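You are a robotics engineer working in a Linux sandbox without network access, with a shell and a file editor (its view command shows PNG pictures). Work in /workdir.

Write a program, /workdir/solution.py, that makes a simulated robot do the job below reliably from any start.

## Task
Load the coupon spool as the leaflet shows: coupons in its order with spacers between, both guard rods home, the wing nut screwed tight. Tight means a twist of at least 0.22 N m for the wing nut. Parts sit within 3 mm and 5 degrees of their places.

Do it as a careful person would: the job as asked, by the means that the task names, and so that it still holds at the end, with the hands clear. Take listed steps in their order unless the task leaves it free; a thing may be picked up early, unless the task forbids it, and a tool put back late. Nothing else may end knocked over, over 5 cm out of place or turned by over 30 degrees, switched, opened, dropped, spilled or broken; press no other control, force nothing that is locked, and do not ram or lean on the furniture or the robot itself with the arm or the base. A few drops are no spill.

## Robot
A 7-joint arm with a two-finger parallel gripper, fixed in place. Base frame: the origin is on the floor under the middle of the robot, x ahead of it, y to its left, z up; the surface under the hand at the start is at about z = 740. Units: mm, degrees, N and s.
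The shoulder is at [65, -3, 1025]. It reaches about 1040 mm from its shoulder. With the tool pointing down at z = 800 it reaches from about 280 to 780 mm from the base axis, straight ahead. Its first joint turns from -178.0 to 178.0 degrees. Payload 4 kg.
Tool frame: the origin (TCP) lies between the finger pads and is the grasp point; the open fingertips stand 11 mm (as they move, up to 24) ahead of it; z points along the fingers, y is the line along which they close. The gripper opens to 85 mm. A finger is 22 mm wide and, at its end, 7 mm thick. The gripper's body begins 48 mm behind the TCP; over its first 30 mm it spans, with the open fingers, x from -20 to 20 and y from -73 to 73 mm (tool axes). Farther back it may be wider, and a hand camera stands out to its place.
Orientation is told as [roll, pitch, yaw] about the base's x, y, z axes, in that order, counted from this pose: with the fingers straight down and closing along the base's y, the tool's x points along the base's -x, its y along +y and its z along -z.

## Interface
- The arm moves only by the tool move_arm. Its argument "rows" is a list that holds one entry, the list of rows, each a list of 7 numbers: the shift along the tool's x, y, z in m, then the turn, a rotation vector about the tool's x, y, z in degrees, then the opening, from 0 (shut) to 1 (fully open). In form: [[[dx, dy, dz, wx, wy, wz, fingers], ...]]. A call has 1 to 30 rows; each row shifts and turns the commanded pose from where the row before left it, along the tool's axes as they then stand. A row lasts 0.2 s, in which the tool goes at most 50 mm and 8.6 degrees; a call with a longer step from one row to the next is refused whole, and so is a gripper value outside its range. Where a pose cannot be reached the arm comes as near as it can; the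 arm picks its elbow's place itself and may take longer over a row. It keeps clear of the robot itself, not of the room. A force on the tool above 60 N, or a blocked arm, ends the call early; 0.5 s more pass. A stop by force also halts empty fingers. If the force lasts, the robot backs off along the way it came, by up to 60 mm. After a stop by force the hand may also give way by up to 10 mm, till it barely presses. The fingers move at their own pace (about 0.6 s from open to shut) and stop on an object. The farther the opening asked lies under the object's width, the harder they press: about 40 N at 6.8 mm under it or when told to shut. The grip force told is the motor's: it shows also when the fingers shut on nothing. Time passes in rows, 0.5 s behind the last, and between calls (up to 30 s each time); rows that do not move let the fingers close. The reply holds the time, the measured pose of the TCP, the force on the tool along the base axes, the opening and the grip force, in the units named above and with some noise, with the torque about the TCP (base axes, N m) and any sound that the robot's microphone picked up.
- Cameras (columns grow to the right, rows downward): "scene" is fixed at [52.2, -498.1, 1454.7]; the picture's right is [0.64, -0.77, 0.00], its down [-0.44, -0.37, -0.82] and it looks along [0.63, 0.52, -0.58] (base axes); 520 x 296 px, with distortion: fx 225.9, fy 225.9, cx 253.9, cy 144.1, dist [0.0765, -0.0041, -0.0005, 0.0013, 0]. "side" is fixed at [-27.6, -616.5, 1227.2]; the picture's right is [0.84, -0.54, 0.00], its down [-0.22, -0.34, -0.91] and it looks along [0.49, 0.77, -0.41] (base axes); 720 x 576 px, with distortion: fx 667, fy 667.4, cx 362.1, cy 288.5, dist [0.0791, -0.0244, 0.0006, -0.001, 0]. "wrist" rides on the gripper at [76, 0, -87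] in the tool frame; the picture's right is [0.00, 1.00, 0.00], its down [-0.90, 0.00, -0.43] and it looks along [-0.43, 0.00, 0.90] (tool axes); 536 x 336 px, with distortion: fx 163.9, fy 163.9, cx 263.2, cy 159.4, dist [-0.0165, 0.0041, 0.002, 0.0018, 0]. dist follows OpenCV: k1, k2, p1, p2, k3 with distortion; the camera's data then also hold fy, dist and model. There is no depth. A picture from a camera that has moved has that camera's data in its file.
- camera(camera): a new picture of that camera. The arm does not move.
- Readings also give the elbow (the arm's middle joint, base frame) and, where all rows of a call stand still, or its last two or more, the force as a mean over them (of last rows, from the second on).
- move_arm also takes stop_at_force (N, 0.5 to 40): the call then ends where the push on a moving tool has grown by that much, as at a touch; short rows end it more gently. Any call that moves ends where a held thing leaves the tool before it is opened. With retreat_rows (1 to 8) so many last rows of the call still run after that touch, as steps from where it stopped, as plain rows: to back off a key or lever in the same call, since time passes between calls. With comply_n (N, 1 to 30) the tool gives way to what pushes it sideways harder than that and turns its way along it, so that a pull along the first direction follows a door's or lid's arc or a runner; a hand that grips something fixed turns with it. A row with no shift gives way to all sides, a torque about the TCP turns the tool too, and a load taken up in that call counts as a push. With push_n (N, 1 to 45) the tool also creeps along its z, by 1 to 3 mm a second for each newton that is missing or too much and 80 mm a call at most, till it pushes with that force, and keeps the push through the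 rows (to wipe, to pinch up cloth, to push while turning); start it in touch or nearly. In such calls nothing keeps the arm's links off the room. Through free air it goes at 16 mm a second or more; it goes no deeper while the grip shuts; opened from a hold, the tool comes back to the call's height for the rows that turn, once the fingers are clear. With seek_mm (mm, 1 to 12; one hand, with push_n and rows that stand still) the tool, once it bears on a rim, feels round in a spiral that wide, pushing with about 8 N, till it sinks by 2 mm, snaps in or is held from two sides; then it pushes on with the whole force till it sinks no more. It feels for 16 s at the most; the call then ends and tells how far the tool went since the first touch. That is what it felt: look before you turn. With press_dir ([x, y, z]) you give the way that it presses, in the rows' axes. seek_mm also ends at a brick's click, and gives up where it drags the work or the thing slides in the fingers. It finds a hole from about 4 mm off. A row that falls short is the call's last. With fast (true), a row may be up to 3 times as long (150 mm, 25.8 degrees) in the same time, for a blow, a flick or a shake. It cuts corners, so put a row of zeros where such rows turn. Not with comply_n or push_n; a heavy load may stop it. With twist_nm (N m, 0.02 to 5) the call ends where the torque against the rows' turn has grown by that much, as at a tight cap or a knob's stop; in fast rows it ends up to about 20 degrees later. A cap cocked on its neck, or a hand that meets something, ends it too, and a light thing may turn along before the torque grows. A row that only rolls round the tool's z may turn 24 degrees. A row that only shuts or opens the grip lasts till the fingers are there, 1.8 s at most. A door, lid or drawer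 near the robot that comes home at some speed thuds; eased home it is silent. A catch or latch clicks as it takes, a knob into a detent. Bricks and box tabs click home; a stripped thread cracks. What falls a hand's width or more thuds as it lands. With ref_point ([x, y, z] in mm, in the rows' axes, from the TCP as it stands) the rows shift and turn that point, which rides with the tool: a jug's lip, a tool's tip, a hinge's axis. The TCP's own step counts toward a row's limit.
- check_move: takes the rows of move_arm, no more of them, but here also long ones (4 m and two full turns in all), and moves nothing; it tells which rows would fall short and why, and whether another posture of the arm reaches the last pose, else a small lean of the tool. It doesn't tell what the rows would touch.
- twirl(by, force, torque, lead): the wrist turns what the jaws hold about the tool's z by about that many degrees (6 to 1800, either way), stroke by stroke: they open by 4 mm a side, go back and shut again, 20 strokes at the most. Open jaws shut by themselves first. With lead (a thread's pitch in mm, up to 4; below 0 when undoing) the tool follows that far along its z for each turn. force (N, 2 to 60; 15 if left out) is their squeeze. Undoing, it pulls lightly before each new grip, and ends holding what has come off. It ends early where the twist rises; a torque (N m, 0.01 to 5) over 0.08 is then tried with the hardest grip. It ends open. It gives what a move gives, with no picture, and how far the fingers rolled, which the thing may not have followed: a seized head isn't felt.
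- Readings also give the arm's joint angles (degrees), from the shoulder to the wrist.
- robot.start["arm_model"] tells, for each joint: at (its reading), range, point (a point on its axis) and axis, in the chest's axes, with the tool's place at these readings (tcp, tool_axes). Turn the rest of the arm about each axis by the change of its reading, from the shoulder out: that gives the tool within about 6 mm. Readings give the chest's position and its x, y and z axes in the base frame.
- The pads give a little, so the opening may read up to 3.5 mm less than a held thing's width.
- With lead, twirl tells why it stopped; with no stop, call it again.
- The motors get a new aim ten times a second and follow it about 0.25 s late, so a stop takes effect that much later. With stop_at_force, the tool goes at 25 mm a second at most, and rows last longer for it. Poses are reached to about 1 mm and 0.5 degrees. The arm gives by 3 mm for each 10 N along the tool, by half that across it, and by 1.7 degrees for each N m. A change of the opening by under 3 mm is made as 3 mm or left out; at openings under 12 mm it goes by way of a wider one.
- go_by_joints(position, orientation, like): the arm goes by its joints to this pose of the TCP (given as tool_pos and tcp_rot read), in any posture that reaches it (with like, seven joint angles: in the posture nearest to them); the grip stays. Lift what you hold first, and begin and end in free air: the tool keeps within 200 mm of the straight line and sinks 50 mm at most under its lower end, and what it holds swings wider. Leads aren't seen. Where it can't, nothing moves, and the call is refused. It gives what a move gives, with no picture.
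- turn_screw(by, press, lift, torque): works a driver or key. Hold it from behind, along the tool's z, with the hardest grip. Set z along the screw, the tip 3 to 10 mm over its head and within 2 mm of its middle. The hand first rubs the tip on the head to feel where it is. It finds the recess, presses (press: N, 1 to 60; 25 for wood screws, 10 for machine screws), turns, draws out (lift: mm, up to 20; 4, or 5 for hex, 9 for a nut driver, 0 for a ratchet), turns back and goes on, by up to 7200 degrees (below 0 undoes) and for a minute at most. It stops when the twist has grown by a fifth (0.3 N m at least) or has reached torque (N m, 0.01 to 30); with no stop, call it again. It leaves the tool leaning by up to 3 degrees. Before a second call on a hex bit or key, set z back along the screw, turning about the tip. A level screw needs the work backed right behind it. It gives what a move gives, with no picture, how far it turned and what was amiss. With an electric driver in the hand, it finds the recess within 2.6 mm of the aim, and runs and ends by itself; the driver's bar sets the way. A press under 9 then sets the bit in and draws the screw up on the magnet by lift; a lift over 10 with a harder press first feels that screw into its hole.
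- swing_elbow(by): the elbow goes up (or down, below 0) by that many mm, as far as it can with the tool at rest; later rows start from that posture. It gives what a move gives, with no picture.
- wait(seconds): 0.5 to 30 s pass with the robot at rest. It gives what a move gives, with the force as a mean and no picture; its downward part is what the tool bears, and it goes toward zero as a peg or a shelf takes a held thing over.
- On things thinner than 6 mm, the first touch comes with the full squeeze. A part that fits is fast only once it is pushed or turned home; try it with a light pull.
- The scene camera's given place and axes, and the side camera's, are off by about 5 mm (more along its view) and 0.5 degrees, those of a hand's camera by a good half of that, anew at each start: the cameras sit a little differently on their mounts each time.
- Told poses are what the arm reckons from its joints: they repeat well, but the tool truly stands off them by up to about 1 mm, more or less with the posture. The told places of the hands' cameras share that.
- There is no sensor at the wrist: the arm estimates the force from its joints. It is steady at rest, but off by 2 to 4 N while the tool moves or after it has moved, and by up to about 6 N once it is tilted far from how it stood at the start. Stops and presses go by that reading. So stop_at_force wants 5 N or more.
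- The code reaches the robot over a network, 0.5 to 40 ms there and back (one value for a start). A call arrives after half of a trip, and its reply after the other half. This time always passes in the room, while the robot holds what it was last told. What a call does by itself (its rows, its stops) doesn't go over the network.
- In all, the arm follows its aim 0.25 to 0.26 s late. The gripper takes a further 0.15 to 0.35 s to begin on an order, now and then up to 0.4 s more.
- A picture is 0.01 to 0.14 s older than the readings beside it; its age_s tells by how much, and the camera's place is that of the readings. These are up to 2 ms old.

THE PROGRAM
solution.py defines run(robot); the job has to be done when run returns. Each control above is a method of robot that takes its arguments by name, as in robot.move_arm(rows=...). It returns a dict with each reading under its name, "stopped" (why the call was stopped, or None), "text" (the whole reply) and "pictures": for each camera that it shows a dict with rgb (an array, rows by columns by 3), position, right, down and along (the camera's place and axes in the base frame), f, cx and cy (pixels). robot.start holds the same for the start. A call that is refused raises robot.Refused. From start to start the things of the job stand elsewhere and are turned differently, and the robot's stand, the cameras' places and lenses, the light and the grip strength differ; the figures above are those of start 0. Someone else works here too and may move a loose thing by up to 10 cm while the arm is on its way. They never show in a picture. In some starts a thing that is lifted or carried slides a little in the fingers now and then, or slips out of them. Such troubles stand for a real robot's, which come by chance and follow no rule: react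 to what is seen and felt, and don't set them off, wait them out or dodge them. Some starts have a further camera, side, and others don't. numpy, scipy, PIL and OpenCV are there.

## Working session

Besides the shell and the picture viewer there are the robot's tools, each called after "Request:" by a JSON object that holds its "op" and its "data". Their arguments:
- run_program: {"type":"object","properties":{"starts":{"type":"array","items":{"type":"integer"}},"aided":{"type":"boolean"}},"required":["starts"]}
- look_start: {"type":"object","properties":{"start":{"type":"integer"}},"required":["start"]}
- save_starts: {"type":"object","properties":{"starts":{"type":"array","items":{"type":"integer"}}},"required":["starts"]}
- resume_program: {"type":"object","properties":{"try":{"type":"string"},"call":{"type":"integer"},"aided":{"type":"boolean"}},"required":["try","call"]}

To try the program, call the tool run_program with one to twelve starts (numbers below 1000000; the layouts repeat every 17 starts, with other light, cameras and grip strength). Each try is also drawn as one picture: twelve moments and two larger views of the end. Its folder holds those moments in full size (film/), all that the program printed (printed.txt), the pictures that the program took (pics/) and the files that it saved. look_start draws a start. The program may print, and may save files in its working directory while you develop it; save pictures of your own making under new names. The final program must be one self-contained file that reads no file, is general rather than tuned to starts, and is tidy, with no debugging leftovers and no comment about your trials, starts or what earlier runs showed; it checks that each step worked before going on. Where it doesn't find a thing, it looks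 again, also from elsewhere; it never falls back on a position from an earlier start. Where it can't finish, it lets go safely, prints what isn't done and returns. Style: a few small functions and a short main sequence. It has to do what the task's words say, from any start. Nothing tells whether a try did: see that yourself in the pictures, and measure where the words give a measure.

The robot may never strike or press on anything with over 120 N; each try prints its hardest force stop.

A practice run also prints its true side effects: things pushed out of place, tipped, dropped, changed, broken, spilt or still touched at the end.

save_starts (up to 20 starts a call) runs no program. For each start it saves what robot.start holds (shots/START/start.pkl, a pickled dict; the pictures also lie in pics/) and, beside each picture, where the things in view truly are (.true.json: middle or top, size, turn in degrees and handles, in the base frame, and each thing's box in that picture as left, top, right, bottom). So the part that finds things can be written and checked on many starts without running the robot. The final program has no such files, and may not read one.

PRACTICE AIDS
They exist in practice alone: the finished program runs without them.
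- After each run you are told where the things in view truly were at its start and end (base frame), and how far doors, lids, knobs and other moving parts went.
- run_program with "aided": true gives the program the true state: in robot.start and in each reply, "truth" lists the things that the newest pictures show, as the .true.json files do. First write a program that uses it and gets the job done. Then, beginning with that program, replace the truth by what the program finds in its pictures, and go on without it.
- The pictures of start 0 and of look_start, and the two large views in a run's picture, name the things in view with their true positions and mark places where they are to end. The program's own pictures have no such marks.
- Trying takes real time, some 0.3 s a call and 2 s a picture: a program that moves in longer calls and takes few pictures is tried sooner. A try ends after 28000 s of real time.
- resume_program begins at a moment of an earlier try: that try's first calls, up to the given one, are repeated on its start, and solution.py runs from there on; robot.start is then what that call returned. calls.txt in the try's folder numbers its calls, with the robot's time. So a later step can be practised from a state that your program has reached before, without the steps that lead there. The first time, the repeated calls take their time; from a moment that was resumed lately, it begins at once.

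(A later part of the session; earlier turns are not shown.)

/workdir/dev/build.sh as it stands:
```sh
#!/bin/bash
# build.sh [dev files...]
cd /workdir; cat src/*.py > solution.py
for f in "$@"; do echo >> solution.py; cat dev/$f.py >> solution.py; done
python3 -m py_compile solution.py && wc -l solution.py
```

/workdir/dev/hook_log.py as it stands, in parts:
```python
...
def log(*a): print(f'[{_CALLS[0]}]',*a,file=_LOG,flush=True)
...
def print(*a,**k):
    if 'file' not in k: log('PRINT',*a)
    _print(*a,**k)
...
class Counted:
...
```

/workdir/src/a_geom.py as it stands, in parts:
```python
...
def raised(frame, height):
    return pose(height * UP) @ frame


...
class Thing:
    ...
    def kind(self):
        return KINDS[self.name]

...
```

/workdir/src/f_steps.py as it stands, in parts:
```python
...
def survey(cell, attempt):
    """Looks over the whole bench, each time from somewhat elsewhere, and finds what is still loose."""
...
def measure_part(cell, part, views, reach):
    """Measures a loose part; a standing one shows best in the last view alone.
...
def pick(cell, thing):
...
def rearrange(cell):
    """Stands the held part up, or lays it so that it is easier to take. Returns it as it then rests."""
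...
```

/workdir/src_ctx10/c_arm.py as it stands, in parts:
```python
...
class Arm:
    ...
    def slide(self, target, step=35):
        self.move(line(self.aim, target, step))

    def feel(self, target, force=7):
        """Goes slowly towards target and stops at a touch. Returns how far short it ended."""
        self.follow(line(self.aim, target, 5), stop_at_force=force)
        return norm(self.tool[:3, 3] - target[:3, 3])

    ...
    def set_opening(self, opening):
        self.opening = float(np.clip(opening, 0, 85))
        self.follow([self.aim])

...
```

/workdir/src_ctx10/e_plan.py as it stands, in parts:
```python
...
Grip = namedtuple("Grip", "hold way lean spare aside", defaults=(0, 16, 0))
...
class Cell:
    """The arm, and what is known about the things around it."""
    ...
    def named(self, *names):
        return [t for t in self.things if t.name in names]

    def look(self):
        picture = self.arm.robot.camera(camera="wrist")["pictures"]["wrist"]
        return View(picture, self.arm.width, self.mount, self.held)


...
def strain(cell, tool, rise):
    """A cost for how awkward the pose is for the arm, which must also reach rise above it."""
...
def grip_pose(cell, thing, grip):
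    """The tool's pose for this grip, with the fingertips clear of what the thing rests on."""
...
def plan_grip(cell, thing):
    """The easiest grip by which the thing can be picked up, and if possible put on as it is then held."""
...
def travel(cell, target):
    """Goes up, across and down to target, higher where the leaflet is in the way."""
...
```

```bash
cd /workdir && grep -n "PRINT\|< plan_grip\|> pick" runs/048_start180/log.txt | cut -c1-200 | head -60; cat dev/hook_drop2.py; cat src/d_map.py
```

```text
28:[30] > pick copper
30:[30] < plan_grip (48, array([0. , 0. , 2.5]), 345, 0, 16, 0)
43:[41] PRINT DROP copper over brass 6 z 873.0
44:[41] PRINT Trouble with the copper: staged
75:[75] > pick copper
77:[75] < plan_grip (48, array([0. , 0. , 2.5]), 75, 0, 16, 0)
110:[95] > pick spacer
112:[95] < plan_grip (23, array([0., 0., 7.]), 75, 0, 16, 0)
145:[114] > pick scaled
147:[114] < plan_grip (48, array([0. , 0. , 2.5]), 345, 0, 16, 0)
179:[133] > pick spacer
181:[133] < plan_grip (23, array([0., 0., 7.]), 15, 0, 16, 0)
215:[153] > pick brass
217:[153] < plan_grip (48, array([0. , 0. , 2.5]), 45, 24, 16, 0)
251:[175] > pick spacer
253:[175] < plan_grip (23, array([0., 0., 7.]), 0, 0, 16, 0)
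286:[195] > pick coated
288:[195] < plan_grip (48, array([0. , 0. , 2.5]), 330, 0, 16, 0)
301:[206] PRINT DROP coated over aluminium 36 z 826.0
302:[206] PRINT Trouble with the coated: staged
335:[242] > pick aluminium
337:[242] < plan_grip (48, array([0. , 0. , 2.5]), 300, 0, 16, 0)
346:[250] PRINT Trouble with the coated: the aluminium was not gripped squarely
380:[287] > pick aluminium
382:[287] < plan_grip (48, array([0. , 0. , 2.5]), 120, 0, 16, 0)
392:[296] PRINT Trouble with the coated: the aluminium was not gripped squarely
423:[330] > pick aluminium
425:[330] < plan_grip (48, array([0. , 0. , 2.5]), 135, 0, 16, 0)
435:[339] PRINT Trouble with the coated: the aluminium was not gripped squarely
467:[374] > pick aluminium
469:[374] < plan_grip (48, array([0. , 0. , 2.5]), 300, 0, 16, 0)
478:[382] PRINT Trouble with the coated: the aluminium was not gripped squarely
508:[415] > pick aluminium
510:[415] < plan_grip (48, array([0. , 0. , 2.5]), 135, 0, 16, 0)
520:[424] PRINT Trouble with the coated: the aluminium was not gripped squarely
552:[459] > pick aluminium
554:[459] < plan_grip (48, array([0. , 0. , 2.5]), 330, 0, 16, 0)
563:[467] PRINT Trouble with the coated: the aluminium was not gripped squarely
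596:[503] > pick aluminium
598:[503] < plan_grip (48, array([0. , 0. , 2.5]), 150, -8, 16, 0)
608:[512] PRINT Trouble with the coated: the aluminium was not gripped squarely
639:[546] > pick aluminium
641:[546] < plan_grip (48, array([0. , 0. , 2.5]), 300, 0, 16, 0)
650:[554] PRINT Trouble with the coated: the aluminium was not gripped squarely
685:[592] > pick aluminium
687:[592] < plan_grip (48, array([0. , 0. , 2.5]), 105, 0, 16, 0)
697:[601] PRINT Trouble with the coated: the aluminium was not gripped squarely
698:[601] PRINT Not done: coated, spacer, aluminium, spacer, bar, rod, rod, nut, tightening, rod check; the coated could not be done.
# stages a drop of a coupon over a neighbour on the board (test of recovery only)
import random
DROP={'left':2,'rng':None,'done':set()}
_pick=pick
def pick(cell,thing):
    _pick(cell,thing)
    if DROP['rng'] is None: DROP['rng']=random.Random(str(cell.arm.robot.start['tool_pos'])+str(cell.mount))
    R=DROP['rng']; others=cell.named(*LEAFLET_ORDER); others=[t for t in others if t in cell.loose]
    if thing.name in LEAFLET_ORDER and others and DROP['left'] and thing.name not in DROP['done']:
        DROP['done'].add(thing.name)
        if R.random()>.6: return
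        DROP['left']-=1
        t=min(others,key=lambda t:norm(t.at-thing.at)+R.uniform(0,60)); a=R.uniform(0,6.28); d=R.uniform(0,42)
        here=(cell.arm.aim@cell.held.pose)[:3,3]; to=np.r_[t.at[:2]+d*np.array([np.cos(a),np.sin(a)]),here[2]+R.uniform(0,90)]
        cell.arm.slide(in_reach(pose(to-here)@cell.arm.aim))
        cell.arm.set_opening(60); cell.arm.reading=cell.arm.robot.wait(seconds=1)
        log('PRINT DROP',thing.name,'over',t.name,round(d),'z',to[2].round()); cell.held=None
        raise Trouble('staged')

# ---------------------------------------------------------------- finding things on the bench

MAP_STEP = 2.5
MAP_CELLS = np.mgrid[-100:920:MAP_STEP, -900:900:MAP_STEP].transpose(1, 2, 0)
TO_TINTS = np.array([[0.4, 0.4, 0.4], [3, -3, 0], [1.5, 1.5, -3]], np.float32).T / 3     # light, red, yellow
PALETTE = [("bench", -0.02, 0, 0), ("grey", -0.05, 0.16, -0.04), ("white", 0.12, 0.16, -0.03),
           ("black", -0.22, 0.16, -0.04), ("green", -0.02, -0.4, 0.08),
           ("red", -0.12, 1.15, 0.55), ("red", -0.06, 0.8, 0.35), ("orange", -0.04, 0.6, 0.7),
           ("orange", -0.04, 0.45, 0.44), ("yellow", -0.16, 0.22, 0.33), ("yellow", -0.12, 0.28, 0.52),
           ("yellow", 0.06, 0.3, 0.68), ("yellow", 0.14, 0.16, 0.28)]


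def top_view(views, height):
    """The median tints at this height, as seen from above, less the bench's own."""
    points = np.dstack([MAP_CELLS, np.full(MAP_CELLS.shape[:2], height)])
    layers = np.empty((len(views), *points.shape), np.float32)
    for view, layer in zip(views, layers):
        tints, hand = np.log(view.rgb + 12) @ TO_TINTS, np.zeros(view.rgb.shape[:2], np.uint8)
        for body in ([placed(view.tool, s.points) for s in hand_solids(view.width)[:7]]
                     + [points_of(t.kind.solids, t.pose) for t in view.load]):
            cv2.fillConvexPoly(hand, cv2.convexHull(view.pixels(body).astype(np.int32)), 1)
        tints[cv2.dilate(hand, np.ones((9, 9))) > 0] = np.nan
        pixels = np.vstack([view.pixels(strip) for strip in np.array_split(points, 12)]).astype(np.float32)
        layer[:] = cv2.remap(tints, pixels, None, cv2.INTER_LINEAR, borderValue=[np.nan] * 3)
        rays = points - view.camera[:3, 3]
        layer[norm(rays[..., :2], axis=2) > -1.4 * rays[..., 2]] = np.nan
    layers.sort(0)
    count = np.isfinite(layers).sum(0, keepdims=True)
    tints = sum(np.take_along_axis(layers, k, 0)[0] for k in ((count - 1).clip(0) // 2, count // 2)) / 2
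    seen = tints[count[0, ..., 0] > 0]
    return tints - np.median(seen[seen[:, 1] < np.percentile(seen[:, 1], 30)], 0)


def colour_map(views, clutter):
    """A mask for each colour on the bench top, seen from above; "any" is all but the bare bench."""
    tints = top_view(views, BENCH + 15)
    unlike = [norm(tints - np.float32(tint), axis=2) for _, *tint in PALETTE]
    masks = {entry[0]: np.zeros(tints.shape[:2], bool) for entry in PALETTE}
    for (colour, *_), here in zip(PALETTE, unlike == np.min(unlike, 0)):
        masks[colour] |= here
    bare = cv2.erode(np.uint8(masks["bench"]), np.ones((5, 5)))
    outline = max(cv2.findContours(bare, cv2.RETR_EXTERNAL, cv2.CHAIN_APPROX_SIMPLE)[0], key=cv2.contourArea)
    top = (cv2.fillConvexPoly(bare * 0, cv2.convexHull(outline), 1) > 0) & np.isfinite(tints[..., 0])
    masks["any"] = ~masks["bench"]
    masks["bulky"] = grown(~grown(masks["bench"], 20), 20)
    return {colour: mask & top & (clutter is None or ~clutter) for colour, mask in masks.items()}


def grown(mask, margin):
    return cv2.dilate(np.uint8(mask), np.ones((int(2 * margin / MAP_STEP) + 1,) * 2)) > 0


def footprints(things, margin):
    """The cells that the things cover."""
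    mask = np.zeros(MAP_CELLS.shape[:2], np.uint8)
    for thing in things:
        corners = (points_of(thing.kind.solids, thing.pose)[:, :2] - MAP_CELLS[0, 0]) / MAP_STEP
        cv2.fillConvexPoly(mask, cv2.convexHull(corners[:, ::-1].round().astype(np.int32)), 1)
    return grown(mask, margin)


def likely_spots(inside, outside, size):
    """The six poses, with their merits, at which an outline of this size best parts the two masks."""
    offsets = around(MAP_STEP * (norm(size) // (2 * MAP_STEP) + 6), MAP_STEP)
    cells, half = np.dstack(np.meshgrid(offsets, offsets, 0, indexing="ij")), np.divide(size, 2)
    merit, angles = np.full(inside.shape, -1.0), np.zeros(inside.shape)
    for angle in range(0, 180 if len(size) == 2 else 1, 5):
        spots = np.abs(placed(pose(turn=-angle * UP), cells)[..., :2])
        beyond = (spots - half).max(2) if len(size) == 2 else norm(spots, axis=2) - half
        match = sum(cv2.filter2D(np.float32(mask), -1, band / band.sum(), borderType=cv2.BORDER_CONSTANT)
                    for mask, band in ((inside, np.abs(beyond + 5) < 4), (outside, np.abs(beyond - 7) < 4))) - 1
        angles[match > merit] = angle
        merit = np.maximum(merit, match)
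    for _ in range(6):
        cell = np.unravel_index(merit.argmax(), merit.shape)
        spot = pose((*MAP_CELLS[cell], BENCH), angles[cell] * UP)
        yield spot if spot[:3, 1] @ spot[:3, 3] > 0 else spot @ pose(turn=180 * UP), merit[cell]
        merit[norm(MAP_CELLS - MAP_CELLS[cell], axis=2) < 20] = -1


def best_views(views, thing, others, count=3):
    """The views that show most of the thing's outline, and from steeply above."""
    def worth(view):
        sight = view.camera[:3, 3] - thing.at
        return view.outline(thing, others)[2].sum() * sight[2] / norm(sight)

    return sorted(views, key=worth)[-count:]


def candidates(name, masks, found):
    """Where to look for a thing: where its colour shows; white ones also where they would not stand out."""
    kind, bases = KINDS[name], [t for t in found if t.name == "base"]
    taken = [t for t in found if t.at[2] < BENCH + PEG + 4 and not (kind.holds and t.name in ("board", "base"))]
    plate = footprints(bases, 8) & masks["white"]
    ground = masks["bench"] | masks["grey"] | plate if kind.holds else masks["bench"]
    yield from likely_spots(masks[kind.colour] & ~plate & ~footprints(taken, 4),
                            ~masks[kind.colour] if name in LEAFLET_ORDER else ground, kind.size)
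    for board, peg in product([t for t in found if t.name == "board" and name == "aluminium"], PEGS):
        yield board.pose @ pose((*peg, 0)), 0.3
    for base, x, y in product(bases if kind.colour == "white" else [], around(72, 18), around(36, 18)):
        yield base.pose @ pose((x, y, 0)), 0.2
    stack = [t for t in found if t.kind.thick and t.at[2] > BENCH + COLLAR - 2]
    for top, way in product(stack[-1:] if name == "spacer" else [], ANY_WAY[::3]):
        yield top.pose @ pose(turn=way * UP) @ pose((18, 0, top.kind.thick)), 0.2


def clashes(thing, others):
    return any(gap_between(thing.kind.solids, thing.pose, t) < -3.5 for t in others if t.name != "leaflet")


def plausible(thing, masks, found):
    """Whether a part stands clear of what was found before; a coupon must show its own colour, and be off the post."""
    if thing.name in LEAFLET_ORDER:
        own = masks[thing.kind.colour] | masks["grey"] & (thing.name == "aluminium" and not thing.level)
        if own[footprints([thing], 0)].mean() < 0.25 or norm((thing.at - found[0].at)[:2]) < 6:
            return False
    return not clashes(thing, found)


def find_one(name, views, masks, found):
    """The likeliest thing of this name that is not among those found, or None."""
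    for holder, side in product([t for t in found if t.name == "holder" and name == "rod"], (-1, 1)):
        rod = Thing(name, holder.pose @ pose(np.multiply(HOLDER_SLOT, (side, 1, 1))))
        if all(norm(t.at - rod.at) > 20 for t in found) and locate(rod, best_views(views, rod, found), found, 6) > 0.5:
            return rod
    kind = KINDS[name]
    best, least = None, 0.68 if kind.holds else 0.42
    for spot, merit in candidates(name, masks, found):
        if merit < 0.15:
            continue
        guesses = resting_poses(Thing(name, spot), found)
        thing = Thing(name, guesses[0])
        support = locate(thing, best_views(views, thing, found), found, 9, guesses)
        if name in FLAT_PARTS and merit > 0.25 and support < 0.88:
            support = locate_perched(thing, best_views(views, thing, found, 5), found) or support
        seen = not kind.holds or support > enough(name) and plausible(thing, masks, found)
        if seen and support + merit / 2 > least:
            best, least = thing, support + merit / 2
        if least > 0.92:
            break
    return best


def find_things(views, masks, names, known=()):
    """Small things are looked for after large ones, and black ones last, when the shadows are accounted for."""
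    found = list(known)
    for name in sorted(names, key=lambda name: (KINDS[name].colour == "black", name == "spacer")):
        found += filter(None, [find_one(name, views, masks, found)])
    return found[len(known):]
```

```bash
cd /workdir && cat src/b_view.py; sed -n '77,89p;119,132p;339,356p' runs/048_start182/log.txt | cut -c1-210; echo; sed -n '335,346p;380,392p' runs/048_start180/log.txt | cut -c1-210
```

```text
# ---------------------------------------------------------------- measuring in pictures

CAMERA_ON_TOOL = pose((76.3, 0, -87.3)) @ pose(turn=(0, -25.48, 0)) @ pose(turn=(0, 0, 90))
MOUNT_DOUBT = np.array([3, 3, 3, 0.3, 0.3, 0.3])
ON_BENCH = np.array([8, 8, 0.01, 0.01, 0.01, 8])     # doubts about a pose, as six numbers
ANYHOW = np.array([8, 8, 8, 15, 15, 8])


class View:
    """A wrist picture. mount, shared by all views, corrects the camera's told pose."""

    def __init__(self, picture, width, mount, held=None):
        self.rgb = picture["rgb"].astype(np.float32)
        self.width, self.mount = int(round(width)), mount
        self.told = pose(picture["position"])
        self.told[:3, :3] = Rotation.from_matrix(
            np.column_stack([picture[k] for k in ("right", "down", "along")])).as_matrix()
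        self.tool = self.told @ inv(CAMERA_ON_TOOL)
        self.load = [Thing(held.name, self.tool @ held.pose)] if held else []
        self.focal = np.array([picture["f"], picture.get("fy", picture["f"])])
        self.centre = np.array([picture["cx"], picture["cy"]])
        self.distortion = picture.get("dist", np.zeros(5))
        light = cv2.GaussianBlur((self.rgb / 255) ** 2, (0, 0), 0.6)      # edges are true in linear light
        gain = 16 / np.sqrt(cv2.GaussianBlur(light.mean(2), (0, 0), 4)[..., None] + 0.01)
        self.slopes = [cv2.Sobel(light, cv2.CV_32F, *order) * gain for order in ((1, 0), (0, 1))]

    @property
    def camera(self):
        return self.told @ pose(self.mount[:3], self.mount[3:])

    def pixels(self, points, camera=None):
        seen = placed(inv(self.camera if camera is None else camera), points)
        x, y = np.moveaxis((seen[..., :2] / seen[..., 2:].clip(1)).clip(-3, 3), -1, 0)
        k1, k2, p1, p2, k3 = self.distortion
        r2 = x * x + y * y
        radial = 1 + r2 * (k1 + r2 * (k2 + r2 * k3))
        return self.centre + self.focal * np.stack([x * radial + 2 * p1 * x * y + p2 * (r2 + 2 * x * x),
                                                    y * radial + 2 * p2 * x * y + p1 * (r2 + 2 * y * y)], -1)

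    def outline(self, thing, others):
        """The thing's visible edge points (own axes), their normals and weights (pixels of outline)."""
        eye = self.camera[:3, 3]
        own_eye = placed(inv(thing.pose), eye)
        points, steps, crease = map(np.concatenate, zip(*(s.edges(own_eye) for s in thing.kind.solids)))
        world = placed(thing.pose, points)
        pixels = self.pixels(world)
        shown = (pixels > 4).all(1) & (pixels < np.array(self.rgb.shape[1::-1]) - 5).all(1)
        screens = [(thing.kind.solids, thing.pose, -0.1), (hand_solids(self.width)[:7], self.tool, 1.0)]
        screens += [(o.kind.solids, o.pose, 0.5) for o in others + self.load
                    if o is not thing and norm((o.at - thing.at)[:2]) < 220]
        for solids, frame, margin in screens:
            for solid in solids:
                shown[shown] = ~solid.hides(placed(inv(frame), world[shown]), placed(inv(frame), eye), margin)
        along = self.pixels(placed(thing.pose, points + steps))[shown] - pixels[shown]
        length = norm(along, axis=1) + 1e-9
        faint = np.where(crease[shown], 0.05 if thing.kind.colour == "black" else 0.4, 1)
        telling = np.where(points[shown, 2] < 1 - SHAFT, 5, 1)      # only its tip shows how a rod slopes
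        return points[shown], along[:, ::-1] * [-1, 1] / length[:, None], length * faint * telling

    def contrast(self, pixels, normals):
        """The change of colour per pixel across the edges; one row for each normal."""
        dx, dy = (cv2.remap(s, pixels.astype(np.float32), None, cv2.INTER_CUBIC) for s in self.slopes)
        return norm(dx * normals[:, None, :1] + dy * normals[:, None, 1:], axis=2)

    def nearest_edges(self, pixels, normals, span):
        """How far along each normal the picture's edge lies, and how clear it is (0 to 1)."""
        shifts = np.arange(-span - 0.5, span + 0.6, 0.5)
        profile = self.contrast(pixels[:, None] + shifts[:, None] * normals[:, None], normals)
        inner = profile[:, 1:-1]
        peak = (inner >= profile[:, :-2]) & (inner > profile[:, 2:])
        best = np.argmax(peak * np.sqrt(inner) * np.exp(-1.4 * (shifts[1:-1] / span) ** 2), 1)
        rows = np.arange(len(best))
        a, b, c = (profile[rows, best + k] for k in range(3))
        shift = shifts[best + 1] + 0.25 * ((a - c) / np.minimum(a - 2 * b + c, -1e-6)).clip(-1, 1)
        return shift, peak[rows, best] * ((b - 3) / 12).clip(0, 1)


def edge_equations(thing, view, others, span):
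    """Weighted equations that move the thing (6 unknowns) and the camera (6) onto the edges."""
    points, normals, length = view.outline(thing, others)
    if len(points) < 5:
        return np.zeros((0, 12)), np.zeros(0)
    world, camera = placed(thing.pose, points), view.camera
    pixels = view.pixels(world)
    shift, clear = view.nearest_edges(pixels, normals, span)
    nudges = 0.05 * np.eye(6)
    moved = ([view.pixels(placed(nudged(thing.pose, d), points), camera) for d in nudges]
             + [view.pixels(world, camera @ pose(d[:3], d[3:])) for d in nudges])
    slopes = ((np.array(moved) - pixels) * normals).sum(2).T / 0.05
    weight = np.sqrt(clear * length / (1 + (3 * shift / span) ** 2))
    return slopes * weight[:, None], shift * weight


def fit(things, views, others, doubt=ON_BENCH, spans=(4, 3, 2, 1.5, 1.5), calibrate=False):
    """Moves the things, and with calibrate the camera's mount, till their edges match."""
    gone, mount = np.zeros((len(things), 6)), views[0].mount
    stiff = np.r_[np.tile(1 / doubt, len(things)), 1 / MOUNT_DOUBT if calibrate else np.full(6, 1e4)]
    for span in spans:
        left, right = [np.diag(stiff)], [-stiff * np.r_[gone.ravel(), mount * calibrate]]
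        for (i, thing), view in product(enumerate(things), views):
            slopes, shift = edge_equations(thing, view, others, span)
            rows = np.zeros((len(shift), len(stiff)))
            rows[:, 6 * i:6 * i + 6], rows[:, -6:] = slopes[:, :6], slopes[:, 6:]
            left.append(rows)
            right.append(shift)
        step = np.linalg.lstsq(np.vstack(left), np.concatenate(right), rcond=None)[0].reshape(-1, 6)
        for thing, change in zip(things, step):
            thing.pose = nudged(thing.pose, change)
        gone += step[:-1]
        mount += step[-1] * calibrate


def evidence(thing, views, others):
    """How much of the thing's outline the pictures bear out, and how much of it should show (pixels)."""
    sums = np.zeros(2)
    for view in views:
        points, normals, length = view.outline(thing, others)
        if len(points) >= 5:
            shift, clear = view.nearest_edges(view.pixels(placed(thing.pose, points)), normals, 1.5)
            sums += length @ (np.sqrt(clear) * (np.abs(shift) < 0.8)), length.sum()
    return sums


def quality(thing, views, others):
    """The share of the thing's visible edges that the pictures bear out."""
    found, total = evidence(thing, views, others)
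    return found / max(total, 25)


def enough(name):
    """The quality at which a thing counts as seen; a rod's shiny shaft and the grey holder have faint edges."""
    return 0.3 if name in ("rod", "holder") else 0.42


def search(thing, views, others, heading=0.0, **ranges):
    """Moves the thing to the best of a grid of shifts (x, y, z) and turns (rx, ry, rz), x towards heading.

    Returns how much the pictures speak for it there.
    """
    grid = np.array(list(product(*(ranges.get(k, [0.0]) for k in ("x", "y", "z", "rx", "ry", "rz")))))
    grid = placed(pose(turn=heading * UP), grid.reshape(-1, 2, 3)).reshape(-1, 6)
    turns = Rotation.from_rotvec(grid[:, 3:], degrees=True).as_matrix()
    score = -1e-3 * norm(grid, axis=1)
    for view in views:
        points, normals, length = view.outline(thing, others)
        for batch in np.array_split(np.arange(len(grid)), len(grid) // 100 + 1) if len(points) >= 5 else []:
            moved = np.einsum("kij,nj->nki", turns[batch], points @ thing.pose[:3, :3].T) + grid[batch, :3] + thing.at
            score[batch] += length @ (np.sqrt(view.contrast(view.pixels(moved), normals).clip(2, 30)) - 2.8)
    thing.pose = nudged(thing.pose, grid[np.argmax(score)])
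    return score.max()


def settled(thing, others):
    """The thing; a lying rod has sunk till its head and its shaft rest on what is under them."""
    if thing.name == "rod" and not thing.upright:
        height = floor_under(thing.middle, others) + thing.kind.lying[90]
        level = pose((*thing.middle[:2], height), (bearing(thing.pose[:3, 2]) + 90) * UP)
        rise = max(np.arctan2(floor_under(placed(level, (0, far, 0)), others) + 4 - height, far)
                   for far in range(40, 140, 11))
        thing.pose = level @ pose(turn=(90 + np.degrees(rise), 0, 0)) @ inv(thing.kind.holds[0].frame)
    return thing


def locate(thing, views, others, reach, guesses=(), swing=None):
    """Measures a resting thing within reach (and swing) of its pose, or of the best guess. Returns the quality."""
    others = [t for t in others if t is not thing]
    trials = [settled(Thing(thing.name, guess), others) for guess in guesses or [thing.pose]]
    shifts = around(reach, reach / 5)
    turns = around(swing or reach, 2) if len(trials) == 1 or thing.name == "rod" else [0]
    best = max(trials, key=lambda t: search(t, views, others, x=shifts, y=shifts,
                                            rz=[0] if t.kind.round and t.upright else turns))
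    search(settled(best, others), views, others, x=around(1.2, 0.6), y=around(1.2, 0.6),
           rz=[0] if best.kind.round and best.upright else around(1, 0.5))
    tilt = 3 * (best.name == "nut" and not best.upright)
    fit([best], views, others, ON_BENCH + [0, 0, 0, tilt, tilt, 0], (2, 2, 1.5, 1.5))
    thing.pose = best.pose
    return quality(best, views, others)


def resting_poses(thing, others):
    """The ways in which a thing may stand or lie about where it is."""
    kind = thing.kind
    spot = np.r_[thing.middle[:2], floor_under(thing.middle, others) if kind.holds else BENCH]
    if not kind.lying:
        flat = pose(spot, bearing(thing.pose[:3, 0]) * UP)
        over_pegs = thing.name in LEAFLET_ORDER and BENCH < spot[2] < BENCH + PLATE - 1
        return [flat, raised(flat, BENCH + PEG - spot[2])] if over_pegs else [flat]
    return ([] if thing.name == "rod" else every_turn(pose(spot), 180 if kind.round else 15)) + [
        pose(spot + height * UP, turn * UP) @ pose(turn=(tilt, 0, 0)) @ inv(kind.holds[0].frame)
        for turn in ANY_WAY for tilt, height in kind.lying.items()]


def locate_perched(thing, views, others):
    """A flat part may lean on something or lie on another. If it does, moves it there and returns the quality."""
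    trials = [Thing(thing.name, guess) for guess in resting_poses(thing, others)]
    for tilt, way in product((9, 20, 38), ANY_WAY[::2]):
        leaning = thing.pose @ pose(turn=placed(pose(turn=way * UP), (tilt, 0, 0)))
        foot = min(points_of(thing.kind.solids, leaning), key=lambda point: point[2])
        trials.append(Thing(thing.name, raised(leaning, floor_under(foot, others) - foot[2])))
    best = max(trials, key=lambda t: search(t, views, others, x=around(9, 3), y=around(9, 3), z=(0, 2.5, 5)))
    fit([best], views, others, ANYHOW, (3, 2, 2, 1.5, 1.5, 1.5))
    support, alike = quality(best, views, others), best.level and abs((best.middle - thing.middle)[2]) < 2.8
    if alike or support < quality(thing, views, others) + 0.06:
        return 0
    thing.pose = best.pose
    return support


def is_perched(thing, others):
    return thing.name in FLAT_PARTS and all(norm(numbers(inv(rest) @ thing.pose)) > 1
                                            for rest in resting_poses(thing, others))
[76] > pick copper
[76] > plan_grip copper
[76] < plan_grip (48, array([0. , 0. , 2.5]), 345, 8, 16, 0)
[77]     mv 12  [371.4, 648.9, 937.3] [0.0, 7.9, -105.0] F [-2.9, -0.8, -1.8] T -0.01 w 85.1 0.0 j [61, 60, -12, 28, 9, 84, 8] t 179.2 
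[78]   q copper 1.00 at [372.83 651.7  750.  ] tilt 0.0 yaw -0.0 err [ 0.83 -0.3   0.51] true tilt 0 yaw 118.0 
[78]   q base 0.93 at [500.8  474.52 740.  ] tilt 0.0 yaw 30.1 err [-0.19 -0.48  6.75] true tilt 0 yaw 30.0 
[79]     mv 5  [372.0, 648.7, 806.0] [0.0, 7.9, -105.0] F [-0.2, 0.4, 0.0] T -0.02 w 64.4 0.1 j [60, 65, -11, 43, 10, 65, 7] t 180.9 
[80]   q copper 0.88 at [373.01 650.98 750.  ] tilt 0.0 yaw -0.5 err [ 1.01 -1.02  0.51] true tilt 0 yaw 118.0 
[81]     mv 2  [372.2, 648.0, 801.2] [0.0, 7.9, -105.5] F [0.5, 0.5, 1.1] T 0.03 w 64.4 0.1 j [60, 65, -11, 44, 10, 64, 7] t 182.0 
[82]     mv 7 {'stop_at_force': 7} [372.1, 648.3, 773.8] [0.0, 7.9, -105.5] F [0.7, 1.6, 0.2] T 0.08 w 64.4 0.1 j [60, 67, -11, 45, 10, 61, 7] t 183.9 
[83]     mv 1  [372.8, 649.3, 777.9] [0.0, 8.2, -105.5] F [0.1, 0.1, 3.1] T 0.15 w 38.1 1.3 j [60, 66, -11, 45, 10, 61, 7] t 185.1 
[84]     mv 1  [372.8, 649.2, 777.7] [0.0, 8.2, -105.5] F [0.3, 1.2, -1.9] T 0.08 w 64.1 0.2 j [60, 66, -11, 45, 10, 61, 7] t 186.4 
[84] PRINT Trouble with the copper: the copper was not gripped squarely
[117] > pick copper
[117] > plan_grip copper
[117] < plan_grip (48, array([0. , 0. , 2.5]), 285, 8, 16, 0)
[118]     mv 20  [365.7, 638.6, 937.5] [-0.1, 8.1, -164.6] F [-1.1, 1.3, 0.1] T 0.03 w 84.8 0.0 j [71, 60, 18, 28, -10, 87, -47] t 265.9 
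[119]     mv swing_elbow {'by': 100} [365.7, 638.6, 937.5] [-0.1, 8.1, -164.6] F [-1.0, 1.3, 0.1] T 0.04 w 84.8 0.1 j [71, 60, 18, 28, -10, 87, -47] t 266.8 
[120]   q copper 1.00 at [374.12 652.41 750.  ] tilt 0.0 yaw 0.7 err [ 0.12 -0.59  0.51] true tilt 0 yaw 118.0 
[120]   q base 0.84 at [500.85 473.34 740.  ] tilt 0.0 yaw 30.2 err [-0.15 -1.66  6.75] true tilt 0 yaw 30.0 
[121]     mv 5  [371.2, 651.7, 806.1] [-0.1, 8.1, -164.6] F [-0.7, 1.3, -0.1] T -0.13 w 64.1 0.0 j [72, 68, 19, 37, -12, 72, -47] t 268.6 
[122]   q copper 0.95 at [373.92 652.16 750.  ] tilt 0.0 yaw 1.9 err [-0.08 -0.84  0.51] true tilt 0 yaw 118.0 
[123]     mv 2  [371.2, 651.5, 801.5] [0.0, 8.0, -163.2] F [-1.1, 1.9, 1.6] T -0.03 w 64.1 0.0 j [72, 68, 19, 37, -12, 71, -45] t 269.7 
[124]     mv 7 {'stop_at_force': 7} [371.2, 651.6, 774.2] [-0.1, 8.1, -163.2] F [-1.0, 1.4, -0.3] T -0.04 w 64.1 0.1 j [72, 70, 19, 39, -12, 68, -45] t 271.6 
[125]     mv 1  [371.6, 653.0, 777.7] [-0.2, 8.2, -163.2] F [-0.8, 1.9, 2.3] T -0.08 w 40.0 0.1 j [72, 69, 19, 38, -12, 68, -45] t 272.9 
[126]     mv 1  [371.0, 651.5, 773.6] [-0.1, 8.2, -163.2] F [-0.3, 1.8, -1.2] T -0.03 w 64.1 0.0 j [72, 69, 19, 39, -12, 68, -45] t 274.1 
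[126] PRINT Trouble with the copper: the copper was not gripped squarely
[332] > pick copper
[332] > plan_grip copper
[332] < plan_grip (48, array([0. , 0. , 2.5]), 180, -8, 16, 0)
[333]     mv 30  [372.0, 647.9, 937.2] [0.0, -7.9, 90.1] F [0.8, -1.3, -1.9] T -0.06 w 85.1 0.0 j [69, 61, 30, 28, -31, 88, -145] t 711.6 
[334]     mv 3  [372.0, 647.8, 937.7] [0.1, -8.0, 90.2] F [0.8, -1.3, -2.0] T -0.07 w 85.1 0.0 j [69, 61, 30, 28, -31, 88, -145] t 712.8 
[335]     mv swing_elbow {'by': 100} [372.1, 648.0, 938.2] [0.0, -8.1, 90.2] F [0.2, 0.6, -2.6] T -0.06 w 85.1 0.0 j [66, 60, 16, 28, -19, 86, -148] t 714.1 
[336]   q copper 1.00 at [374.18 654.65 750.  ] tilt 0.0 yaw -0.2 err [ 0.18 -1.35  0.51] true tilt 0 yaw 120.0 
[336]   q base 0.81 at [501.22 473.08 740.  ] tilt 0.0 yaw 30.4 err [ 0.22 -1.93  6.75] true tilt 0 yaw 30.0 
[337]     mv 5  [374.1, 651.5, 805.1] [0.0, -8.1, 89.8] F [-1.3, 0.9, -0.8] T -0.06 w 64.1 0.1 j [67, 66, 16, 41, -20, 68, -145] t 715.8 
[338]   q copper 1.00 at [373.87 655.04 750.  ] tilt 0.0 yaw -0.8 err [-0.13 -0.96  0.51] true tilt 0 yaw 120.0 
[339]     mv 2  [374.6, 652.4, 802.0] [0.0, -8.1, 89.3] F [-1.4, 0.3, 0.2] T -0.01 w 64.4 0.0 j [67, 66, 16, 41, -20, 68, -146] t 716.9 
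[340]     mv 7 {'stop_at_force': 7} [373.7, 652.6, 773.8] [0.0, -8.1, 89.3] F [0.3, 0.3, 0.5] T 0.03 w 64.1 0.0 j [67, 68, 15, 42, -20, 64, -145] t 718.9 
[341]     mv 1  [373.9, 652.6, 774.1] [0.0, -8.1, 89.3] F [0.3, 0.1, 0.5] T 0.09 w 47.9 35.5 j [68, 68, 16, 42, -20, 64, -145] t 720.5 
[342]     mv 7  [373.6, 651.9, 819.4] [0.0, -8.1, 89.3] F [1.1, -0.1, -2.4] T -0.02 w 47.9 34.9 j [67, 65, 16, 40, -19, 69, -146] t 722.5 
[342] > line_up (0, 0)
[343]     mv 30  [435.8, 513.4, 949.6] [-0.1, -8.3, -74.8] F [-0.9, 0.1, -3.2] T -0.04 w 47.9 35.1 j [54, 57, -9, 34, 13, 96, 46] t 729.1 
[344]     mv 1  [435.8, 513.5, 949.6] [-0.1, -8.3, -74.8] F [-0.9, 0.1, -3.3] T -0.04 w 47.9 34.8 j [54, 57, -9, 33, 13, 96, 46] t 729.8 
[345]   q base 0.93 at [501.16 473.67 740.  ] tilt 0.0 yaw 30.3 err [ 0.16 -1.34  6.75] true tilt 0 yaw 30.0 

[242] > pick aluminium
[242] > plan_grip aluminium
[242] < plan_grip (48, array([0. , 0. , 2.5]), 300, 0, 16, 0)
[243]     mv 17  [139.1, 444.3, 935.5] [-0.2, 0.0, -149.6] F [2.5, 0.0, 0.3] T 0.07 w 85.2 0.1 j [89, 25, 13, 96, -7, 60, -43] t 436.3 
[244]   q aluminium 1.00 at [139.92 443.7  756.95] tilt 6.4 yaw 1.1 err [-0.32  0.86  2.44] true tilt 180 yaw 141.0 
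[245]     mv 5  [139.1, 443.5, 810.3] [0.0, -0.2, -149.1] F [0.5, -0.2, 2.0] T 0.11 w 64.3 0.1 j [87, 37, 12, 104, -11, 40, -39] t 437.9 
[246]   q aluminium 0.70 at [140.14 443.7  756.95] tilt 6.4 yaw 2.6 err [-0.09  0.85  2.44] true tilt 180 yaw 141.0 
[247]     mv 2  [139.5, 444.3, 806.8] [0.0, -0.2, -147.6] F [2.0, 1.3, 0.7] T 0.04 w 64.3 0.1 j [87, 37, 11, 104, -10, 40, -38] t 438.9 
[248]     mv 7 {'stop_at_force': 7} [139.9, 444.2, 778.8] [0.0, -0.2, -147.7] F [1.8, -1.2, 1.4] T 0.03 w 64.3 0.0 j [86, 40, 10, 105, -11, 36, -37] t 440.9 
[249]     mv 1  [139.8, 445.6, 782.1] [0.0, -0.1, -147.6] F [1.7, -0.2, 5.8] T 0.05 w 40.8 0.8 j [86, 40, 10, 105, -11, 36, -37] t 442.2 
[250]     mv 1  [139.8, 445.4, 782.2] [0.1, -0.2, -147.6] F [1.4, -1.2, -0.5] T 0.1 w 64.3 0.1 j [86, 40, 10, 105, -11, 36, -37] t 443.7 
[250] PRINT Trouble with the coated: the aluminium was not gripped squarely
[287] > pick aluminium
[287] > plan_grip aluminium
[287] < plan_grip (48, array([0. , 0. , 2.5]), 120, 0, 16, 0)
[288]     mv 14  [140.7, 441.5, 935.5] [0.0, -0.4, 29.8] F [3.3, 0.1, -0.2] T 0.0 w 85.2 0.0 j [56, 30, -36, 95, 19, 62, 112] t 516.4 
[289]     mv swing_elbow {'by': 100} [140.7, 441.5, 935.5] [0.0, -0.3, 29.7] F [3.3, -1.5, -1.0] T -0.11 w 85.2 0.1 j [60, 28, -29, 95, 15, 61, 116] t 517.5 
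[290]   q aluminium 1.00 at [140.98 442.01 757.15] tilt 5.5 yaw -1.5 err [-0.24  1.13  2.65] true tilt 180 yaw 141.0 
[291]     mv 5  [140.4, 441.4, 810.7] [-0.1, -0.3, 28.4] F [1.8, 0.0, -0.2] T -0.05 w 64.3 0.1 j [65, 39, -23, 104, 22, 42, 109] t 519.1 
[292]   q aluminium 0.45 at [140.7  441.71 757.15] tilt 5.5 yaw -6.7 err [-0.5   0.84  2.65] true tilt 180 yaw 141.0 
[293]     mv 2  [139.7, 441.3, 806.8] [-0.1, 0.2, 23.3] F [2.6, -1.5, 0.4] T -0.06 w 64.3 0.2 j [65, 39, -22, 104, 21, 41, 105] t 520.1 
[294]     mv 7 {'stop_at_force': 7} [140.6, 442.0, 779.1] [-0.1, 0.2, 23.3] F [1.8, -0.9, 0.3] T 0.21 w 64.3 0.0 j [66, 42, -20, 105, 22, 37, 104] t 522.1 
[295]     mv 1  [140.4, 443.1, 782.3] [-0.1, 0.0, 23.3] F [1.8, -0.6, 5.0] T 0.16 w 40.8 0.4 j [66, 42, -20, 104, 22, 38, 104] t 523.4 
[296]     mv 1  [140.2, 442.9, 782.4] [-0.2, 0.2, 23.3] F [2.0, -0.5, -1.0] T 0.08 w 64.3 0.0 j [66, 42, -20, 104, 22, 38, 104] t 525.1 
[296] PRINT Trouble with the coated: the aluminium was not gripped squarely
```

```bash
cd /workdir && cat > dev/main_rim.py <<'E'
def run(robot):
    robot=Counted(robot); cell=Cell(robot); arm=cell.arm; _CELL[0]=cell
    try:
        survey(cell,0)
        part=cell.named('copper')[0]
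        pick(cell,part); part=rearrange(cell)
        for lean,way in ((0,None),(8,None),(-8,None),(16,None)):
            way=plan_grip(cell,part).way
            grip=Grip(part.kind.holds[0],way,lean)
            if strain(cell,grip_pose(cell,part,grip),45)==np.inf: continue
            for spare in (16,8):
              for dz in (2,1.3,0.6,0,-0.6,-1.2,-2):
                arm.opening=70
                travel(cell,raised(grip_pose(cell,part,grip),60)) if (dz==2 and spare==16) else arm.slide(raised(grip_pose(cell,part,grip),40))
                measure_part(cell,part,[cell.look()],5)
                tool=raised(grip_pose(cell,part,grip),dz)
                arm.opening=48+spare
                arm.slide(raised(tool,20)); short=arm.feel(tool); z0=arm.tool[2,3]
                arm.set_opening(40); z1=arm.tool[2,3]; w=arm.width; F=arm.reading['wrist_force'][2]
                print(f'lean {lean} spare {spare} dz {dz}: aim {tool[2,3]:.1f} z {z0:.1f}->{z1:.1f} w {w} Fz {F} grip {arm.reading["grip_force"]}', [l for l in arm.reading['text'].split('\n') if not l.split(':')[0].replace(' ','_') in ('time','tool_pos','tcp_rot','wrist_force','wrist_torque','width','grip_force','joint_angles','elbow','chest_position','chest_axes')])
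                arm.set_opening(64); arm.aim=arm.tool
    except Exception: log(traceback.format_exc()); raise
E
dev/build.sh hook_log main_rim
```

```text
1636 solution.py
```

Request:
{"op": "run_program", "data": {"starts": [180,182], "aided": true}}

```text
start 180: the program crashed; ended at 418 s after 317 calls; force stops 0; side effects: cs copper is still touched; picture: runs/049_start180/film.png
truly, at the start (base frame, mm): spool base middle [417.0, 342.0, 817.0], turned 28.0 degrees; copper disc coupon middle [195.0, 380.0, 764.0], turned 132.0 degrees; spool spacer middle [381.0, 118.0, 747.0], turned 124.0 degrees; scaled disc coupon middle [231.0, 528.0, 764.0], turned 132.0 degrees; spool spacer middle [451.0, 116.0, 747.0], turned 145.0 degrees; brass disc coupon middle [106.0, 415.0, 764.0], turned 132.0 degrees; spool spacer middle [418.0, 74.0, 747.0], turned 136.0 degrees; coated disc coupon middle [257.0, 436.0, 764.0], turned 132.0 degrees; spool spacer middle [497.0, 219.0, 747.0], turned -62.0 degrees; aluminium disc coupon middle [169.0, 472.0, 764.0], turned 132.0 degrees; spool spacer middle [516.0, 177.0, 747.0], turned -128.0 degrees; top bar middle [302.0, 205.0, 745.0], turned 81.0 degrees; guard rod middle [643.0, 221.0, 818.0], turned 98.0 degrees; guard rod middle [651.0, 161.0, 818.0], turned 98.0 degrees; wing nut middle [479.0, 274.0, 752.0], turned 37.0 degrees; coupon peg board middle [197.0, 440.0, 754.0], turned -48.0 degrees
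truly, at the end (base frame, mm): spool base middle [417.0, 342.0, 817.0], turned 28.0 degrees; copper disc coupon middle [632.0, 370.0, 742.0], turned 31.0 degrees; spool spacer middle [381.0, 118.0, 747.0], turned 124.0 degrees; scaled disc coupon middle [231.0, 528.0, 764.0], turned 132.0 degrees; spool spacer middle [451.0, 116.0, 747.0], turned 145.0 degrees; brass disc coupon middle [106.0, 415.0, 764.0], turned 132.0 degrees; spool spacer middle [418.0, 74.0, 747.0], turned 136.0 degrees; coated disc coupon middle [257.0, 436.0, 764.0], turned 132.0 degrees; spool spacer middle [497.0, 219.0, 747.0], turned -62.0 degrees; aluminium disc coupon middle [169.0, 472.0, 764.0], turned 132.0 degrees; spool spacer middle [516.0, 177.0, 747.0], turned -128.0 degrees; top bar middle [302.0, 205.0, 745.0], turned 81.0 degrees; guard rod middle [643.0, 221.0, 818.0], turned 98.0 degrees; guard rod middle [651.0, 161.0, 818.0], turned 98.0 degrees; wing nut middle [479.0, 274.0, 752.0], turned 37.0 degrees; rod holder middle [646.0, 192.0, 760.0], turned -82.0 degrees
.8 z 761.0->762.8 w 49.7 Fz 0.8 grip 27.1 ['mean force: [0.45, 1.34, 0.69]', "joints allow a turn about the tool's z of: [140.0, -220.0]"]
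lean -8 spare 8 dz 2: aim 765.8 z 765.8->768.4 w 40.8 Fz 3.6 grip 1.0 ['mean force: [2.01, -0.09, 2.19]', "joints allow a turn about the tool's z of: [140.0, -220.0]"]
lean -8 spare 8 dz 1.3: aim 765.1 z 764.9->768.5 w 40.3 Fz 2.5 grip 0.2 ['mean force: [1.58, 0.21, 1.92]', "joints allow a turn about the tool's z of: [140.0, -220.0]"]
lean -8 spare 8 dz 0.6: aim 764.4 z 763.3->763.3 w 49.7 Fz -1.3 grip 22.8 ['mean force: [-0.06, 0.26, -0.97]', "joints allow a turn about the tool's z of: [140.0, -220.0]"]
lean -8 spare 8 dz 0: aim 763.8 z 764.0->768.8 w 40.8 Fz 4.2 grip 0.3 ['mean force: [1.22, 0.45, 2.2]', "joints allow a turn about the tool's z of: [140.0, -220.0]"]
lean -8 spare 8 dz -0.6: aim 763.2 z 762.2->762.9 w 49.7 Fz 0.9 grip 24.1 ['mean force: [0.08, 1.58, 0.57]', "joints allow a turn about the tool's z of: [150.0, -220.0]"]
lean -8 spare 8 dz -1.2: aim 762.6 z 762.0->763.4 w 49.7 Fz 1.2 grip 22.4 ['mean force: [0.35, -1.36, 1.57]', "joints allow a turn about the tool's z of: [150.0, -220.0]"]
lean -8 spare 8 dz -2: aim 761.8 z 761.3->762.9 w 49.2 Fz 2.4 grip 27.7 ['mean force: [-0.02, -0.83, 2.04]', "joints allow a turn about the tool's z of: [150.0, -220.0]"]
lean 16 spare 16 dz 2: aim 766.7 z 766.9->769.2 w 40.3 Fz 3.3 grip 0.1 ['mean force: [2.5, -0.96, 2.0]', "joints allow a turn about the tool's z of: [160.0, -260.0]"]
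lean 16 spare 16 dz 1.3: aim 766.0 z 765.6->769.5 w 40.3 Fz 2.7 grip 0.0 ['mean force: [1.07, -0.66, 1.29]', "joints allow a turn about the tool's z of: [160.0, -260.0]"]
lean 16 spare 16 dz 0.6: aim 765.3 z 764.9->769.3 w 40.8 Fz 2.6 grip 0.7 ['mean force: [0.87, -1.38, 1.93]', "joints allow a turn about the tool's z of: [160.0, -260.0]"]
Traceback (most recent call last):
  File "solution.py", line 1633, in run
    arm.set_opening(40); z1=arm.tool[2,3]; w=arm.width; F=arm.reading['wrist_force'][2]
    ~~~~~~~~~~~~~~~^^^^
  File "solution.py", line 609, in set_opening
    self.follow([self.aim])
    ~~~~~~~~~~~^^^^^^^^^^^^
  File "solution.py", line 570, in follow
    raise Trouble("the part slipped out of the fingers")
<run_path>.Trouble: the part slipped out of the fingers

start 182: the program crashed; ended at 217 s after 136 calls; force stops 0; side effects: none; picture: runs/049_start182/film.png
truly, at the start (base frame, mm): spool base middle [501.0, 475.0, 817.0], turned 30.0 degrees; copper disc coupon middle [259.0, 564.0, 764.0], turned 120.0 degrees; spool spacer middle [522.0, 353.0, 747.0], turned -21.0 degrees; scaled disc coupon middle [324.0, 702.0, 764.0], turned 120.0 degrees; spool spacer middle [475.0, 201.0, 747.0], turned 157.0 degrees; brass disc coupon middle [179.0, 617.0, 764.0], turned 120.0 degrees; spool spacer middle [636.0, 204.0, 747.0], turned 149.0 degrees; coated disc coupon middle [331.0, 606.0, 764.0], turned 120.0 degrees; spool spacer middle [457.0, 248.0, 747.0], turned 156.0 degrees; aluminium disc coupon middle [252.0, 659.0, 764.0], turned 120.0 degrees; spool spacer middle [549.0, 234.0, 747.0], turned 154.0 degrees; top bar middle [339.0, 349.0, 745.0], turned 139.0 degrees; guard rod middle [643.0, 356.0, 818.0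], turned 109.0 degrees; guard rod middle [662.0, 299.0, 818.0], turned 109.0 degrees; wing nut middle [540.0, 296.0, 752.0], turned 27.0 degrees; coupon peg board middle [273.0, 622.0, 754.0], turned -60.0 degrees
truly, at the end (base frame, mm): spool base middle [501.0, 475.0, 817.0], turned 30.0 degrees; copper disc coupon middle [333.0, 479.0, 742.0], turned 91.0 degrees; spool spacer middle [522.0, 353.0, 747.0], turned -21.0 degrees; scaled disc coupon middle [324.0, 701.0, 764.0], turned 120.0 degrees; spool spacer middle [475.0, 201.0, 747.0], turned 157.0 degrees; brass disc coupon middle [179.0, 617.0, 764.0], turned 120.0 degrees; spool spacer middle [636.0, 204.0, 747.0], turned 149.0 degrees; coated disc coupon middle [331.0, 606.0, 764.0], turned 120.0 degrees; spool spacer middle [457.0, 248.0, 747.0], turned 156.0 degrees; aluminium disc coupon middle [252.0, 659.0, 764.0], turned 120.0 degrees; spool spacer middle [549.0, 234.0, 747.0], turned 154.0 degrees; top bar middle [339.0, 349.0, 745.0], turned 139.0 degrees; guard rod middle [643.0, 356.0, 818.0], turned 109.0 degrees; guard rod middle [662.0, 299.0, 818.0], turned 109.0 degrees; wing nut middle [540.0, 296.0, 752.0], turned 27.0 degrees; coupon peg board middle [273.0, 622.0, 754.0], turned -60.0 degrees
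aim 761.8 z 761.7->761.9 w 48.4 Fz 2.1 grip 34.7 ['mean force: [-1.04, 1.49, 2.31]', "joints allow a turn about the tool's z of: [210.0, -220.0]"]
lean 0 spare 16 dz -1.2: aim 761.2 z 761.0->761.0 w 48.4 Fz -0.3 grip 35.2 ['mean force: [-0.18, -0.13, -0.24]', "joints allow a turn about the tool's z of: [210.0, -220.0]"]
lean 0 spare 16 dz -2: aim 760.4 z 760.2->760.6 w 48.4 Fz 0.7 grip 35.1 ['mean force: [-0.49, 1.56, 0.75]', "joints allow a turn about the tool's z of: [210.0, -220.0]"]
lean 0 spare 8 dz 2: aim 764.4 z 763.8->766.6 w 40.3 Fz 3.7 grip 0.3 ['mean force: [0.15, 0.87, 3.2]', "joints allow a turn about the tool's z of: [210.0, -220.0]"]
lean 0 spare 8 dz 1.3: aim 763.7 z 763.1->766.5 w 40.9 Fz 4.0 grip 0.0 ['mean force: [0.81, 1.94, 3.1]', "joints allow a turn about the tool's z of: [210.0, -220.0]"]
lean 0 spare 8 dz 0.6: aim 763.0 z 761.8->762.1 w 48.7 Fz -0.3 grip 35.6 ['mean force: [0.95, 2.8, -0.19]', "joints allow a turn about the tool's z of: [210.0, -220.0]"]
lean 0 spare 8 dz 0: aim 762.4 z 762.2->762.4 w 48.7 Fz 1.8 grip 29.6 ['mean force: [0.35, 0.23, 1.73]', "joints allow a turn about the tool's z of: [210.0, -220.0]"]
lean 0 spare 8 dz -0.6: aim 761.8 z 761.4->761.6 w 49.3 Fz 2.7 grip 29.1 ['mean force: [-0.35, 1.24, 2.49]', "joints allow a turn about the tool's z of: [210.0, -220.0]"]
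lean 0 spare 8 dz -1.2: aim 761.2 z 761.5->761.7 w 48.7 Fz 1.4 grip 35.8 ['mean force: [1.1, 1.04, 1.67]', "joints allow a turn about the tool's z of: [210.0, -220.0]"]
lean 0 spare 8 dz -2: aim 760.4 z 759.8->760.6 w 48.7 Fz 1.0 grip 29.0 ['mean force: [-0.71, 1.22, 0.77]', "joints allow a turn about the tool's z of: [210.0, -220.0]"]
lean 8 spare 16 dz 2: aim 765.8 z 765.9->768.0 w 40.0 Fz 0.7 grip 0.1 ['mean force: [-0.87, 1.69, 1.21]', "joints allow a turn about the tool's z of: [220.0, -230.0]"]
Traceback (most recent call last):
  File "solution.py", line 1633, in run
    arm.set_opening(40); z1=arm.tool[2,3]; w=arm.width; F=arm.reading['wrist_force'][2]
    ~~~~~~~~~~~~~~~^^^^
  File "solution.py", line 609, in set_opening
    self.follow([self.aim])
    ~~~~~~~~~~~^^^^^^^^^^^^
  File "solution.py", line 570, in follow
    raise Trouble("the part slipped out of the fingers")
<run_path>.Trouble: the part slipped out of the fingers
```

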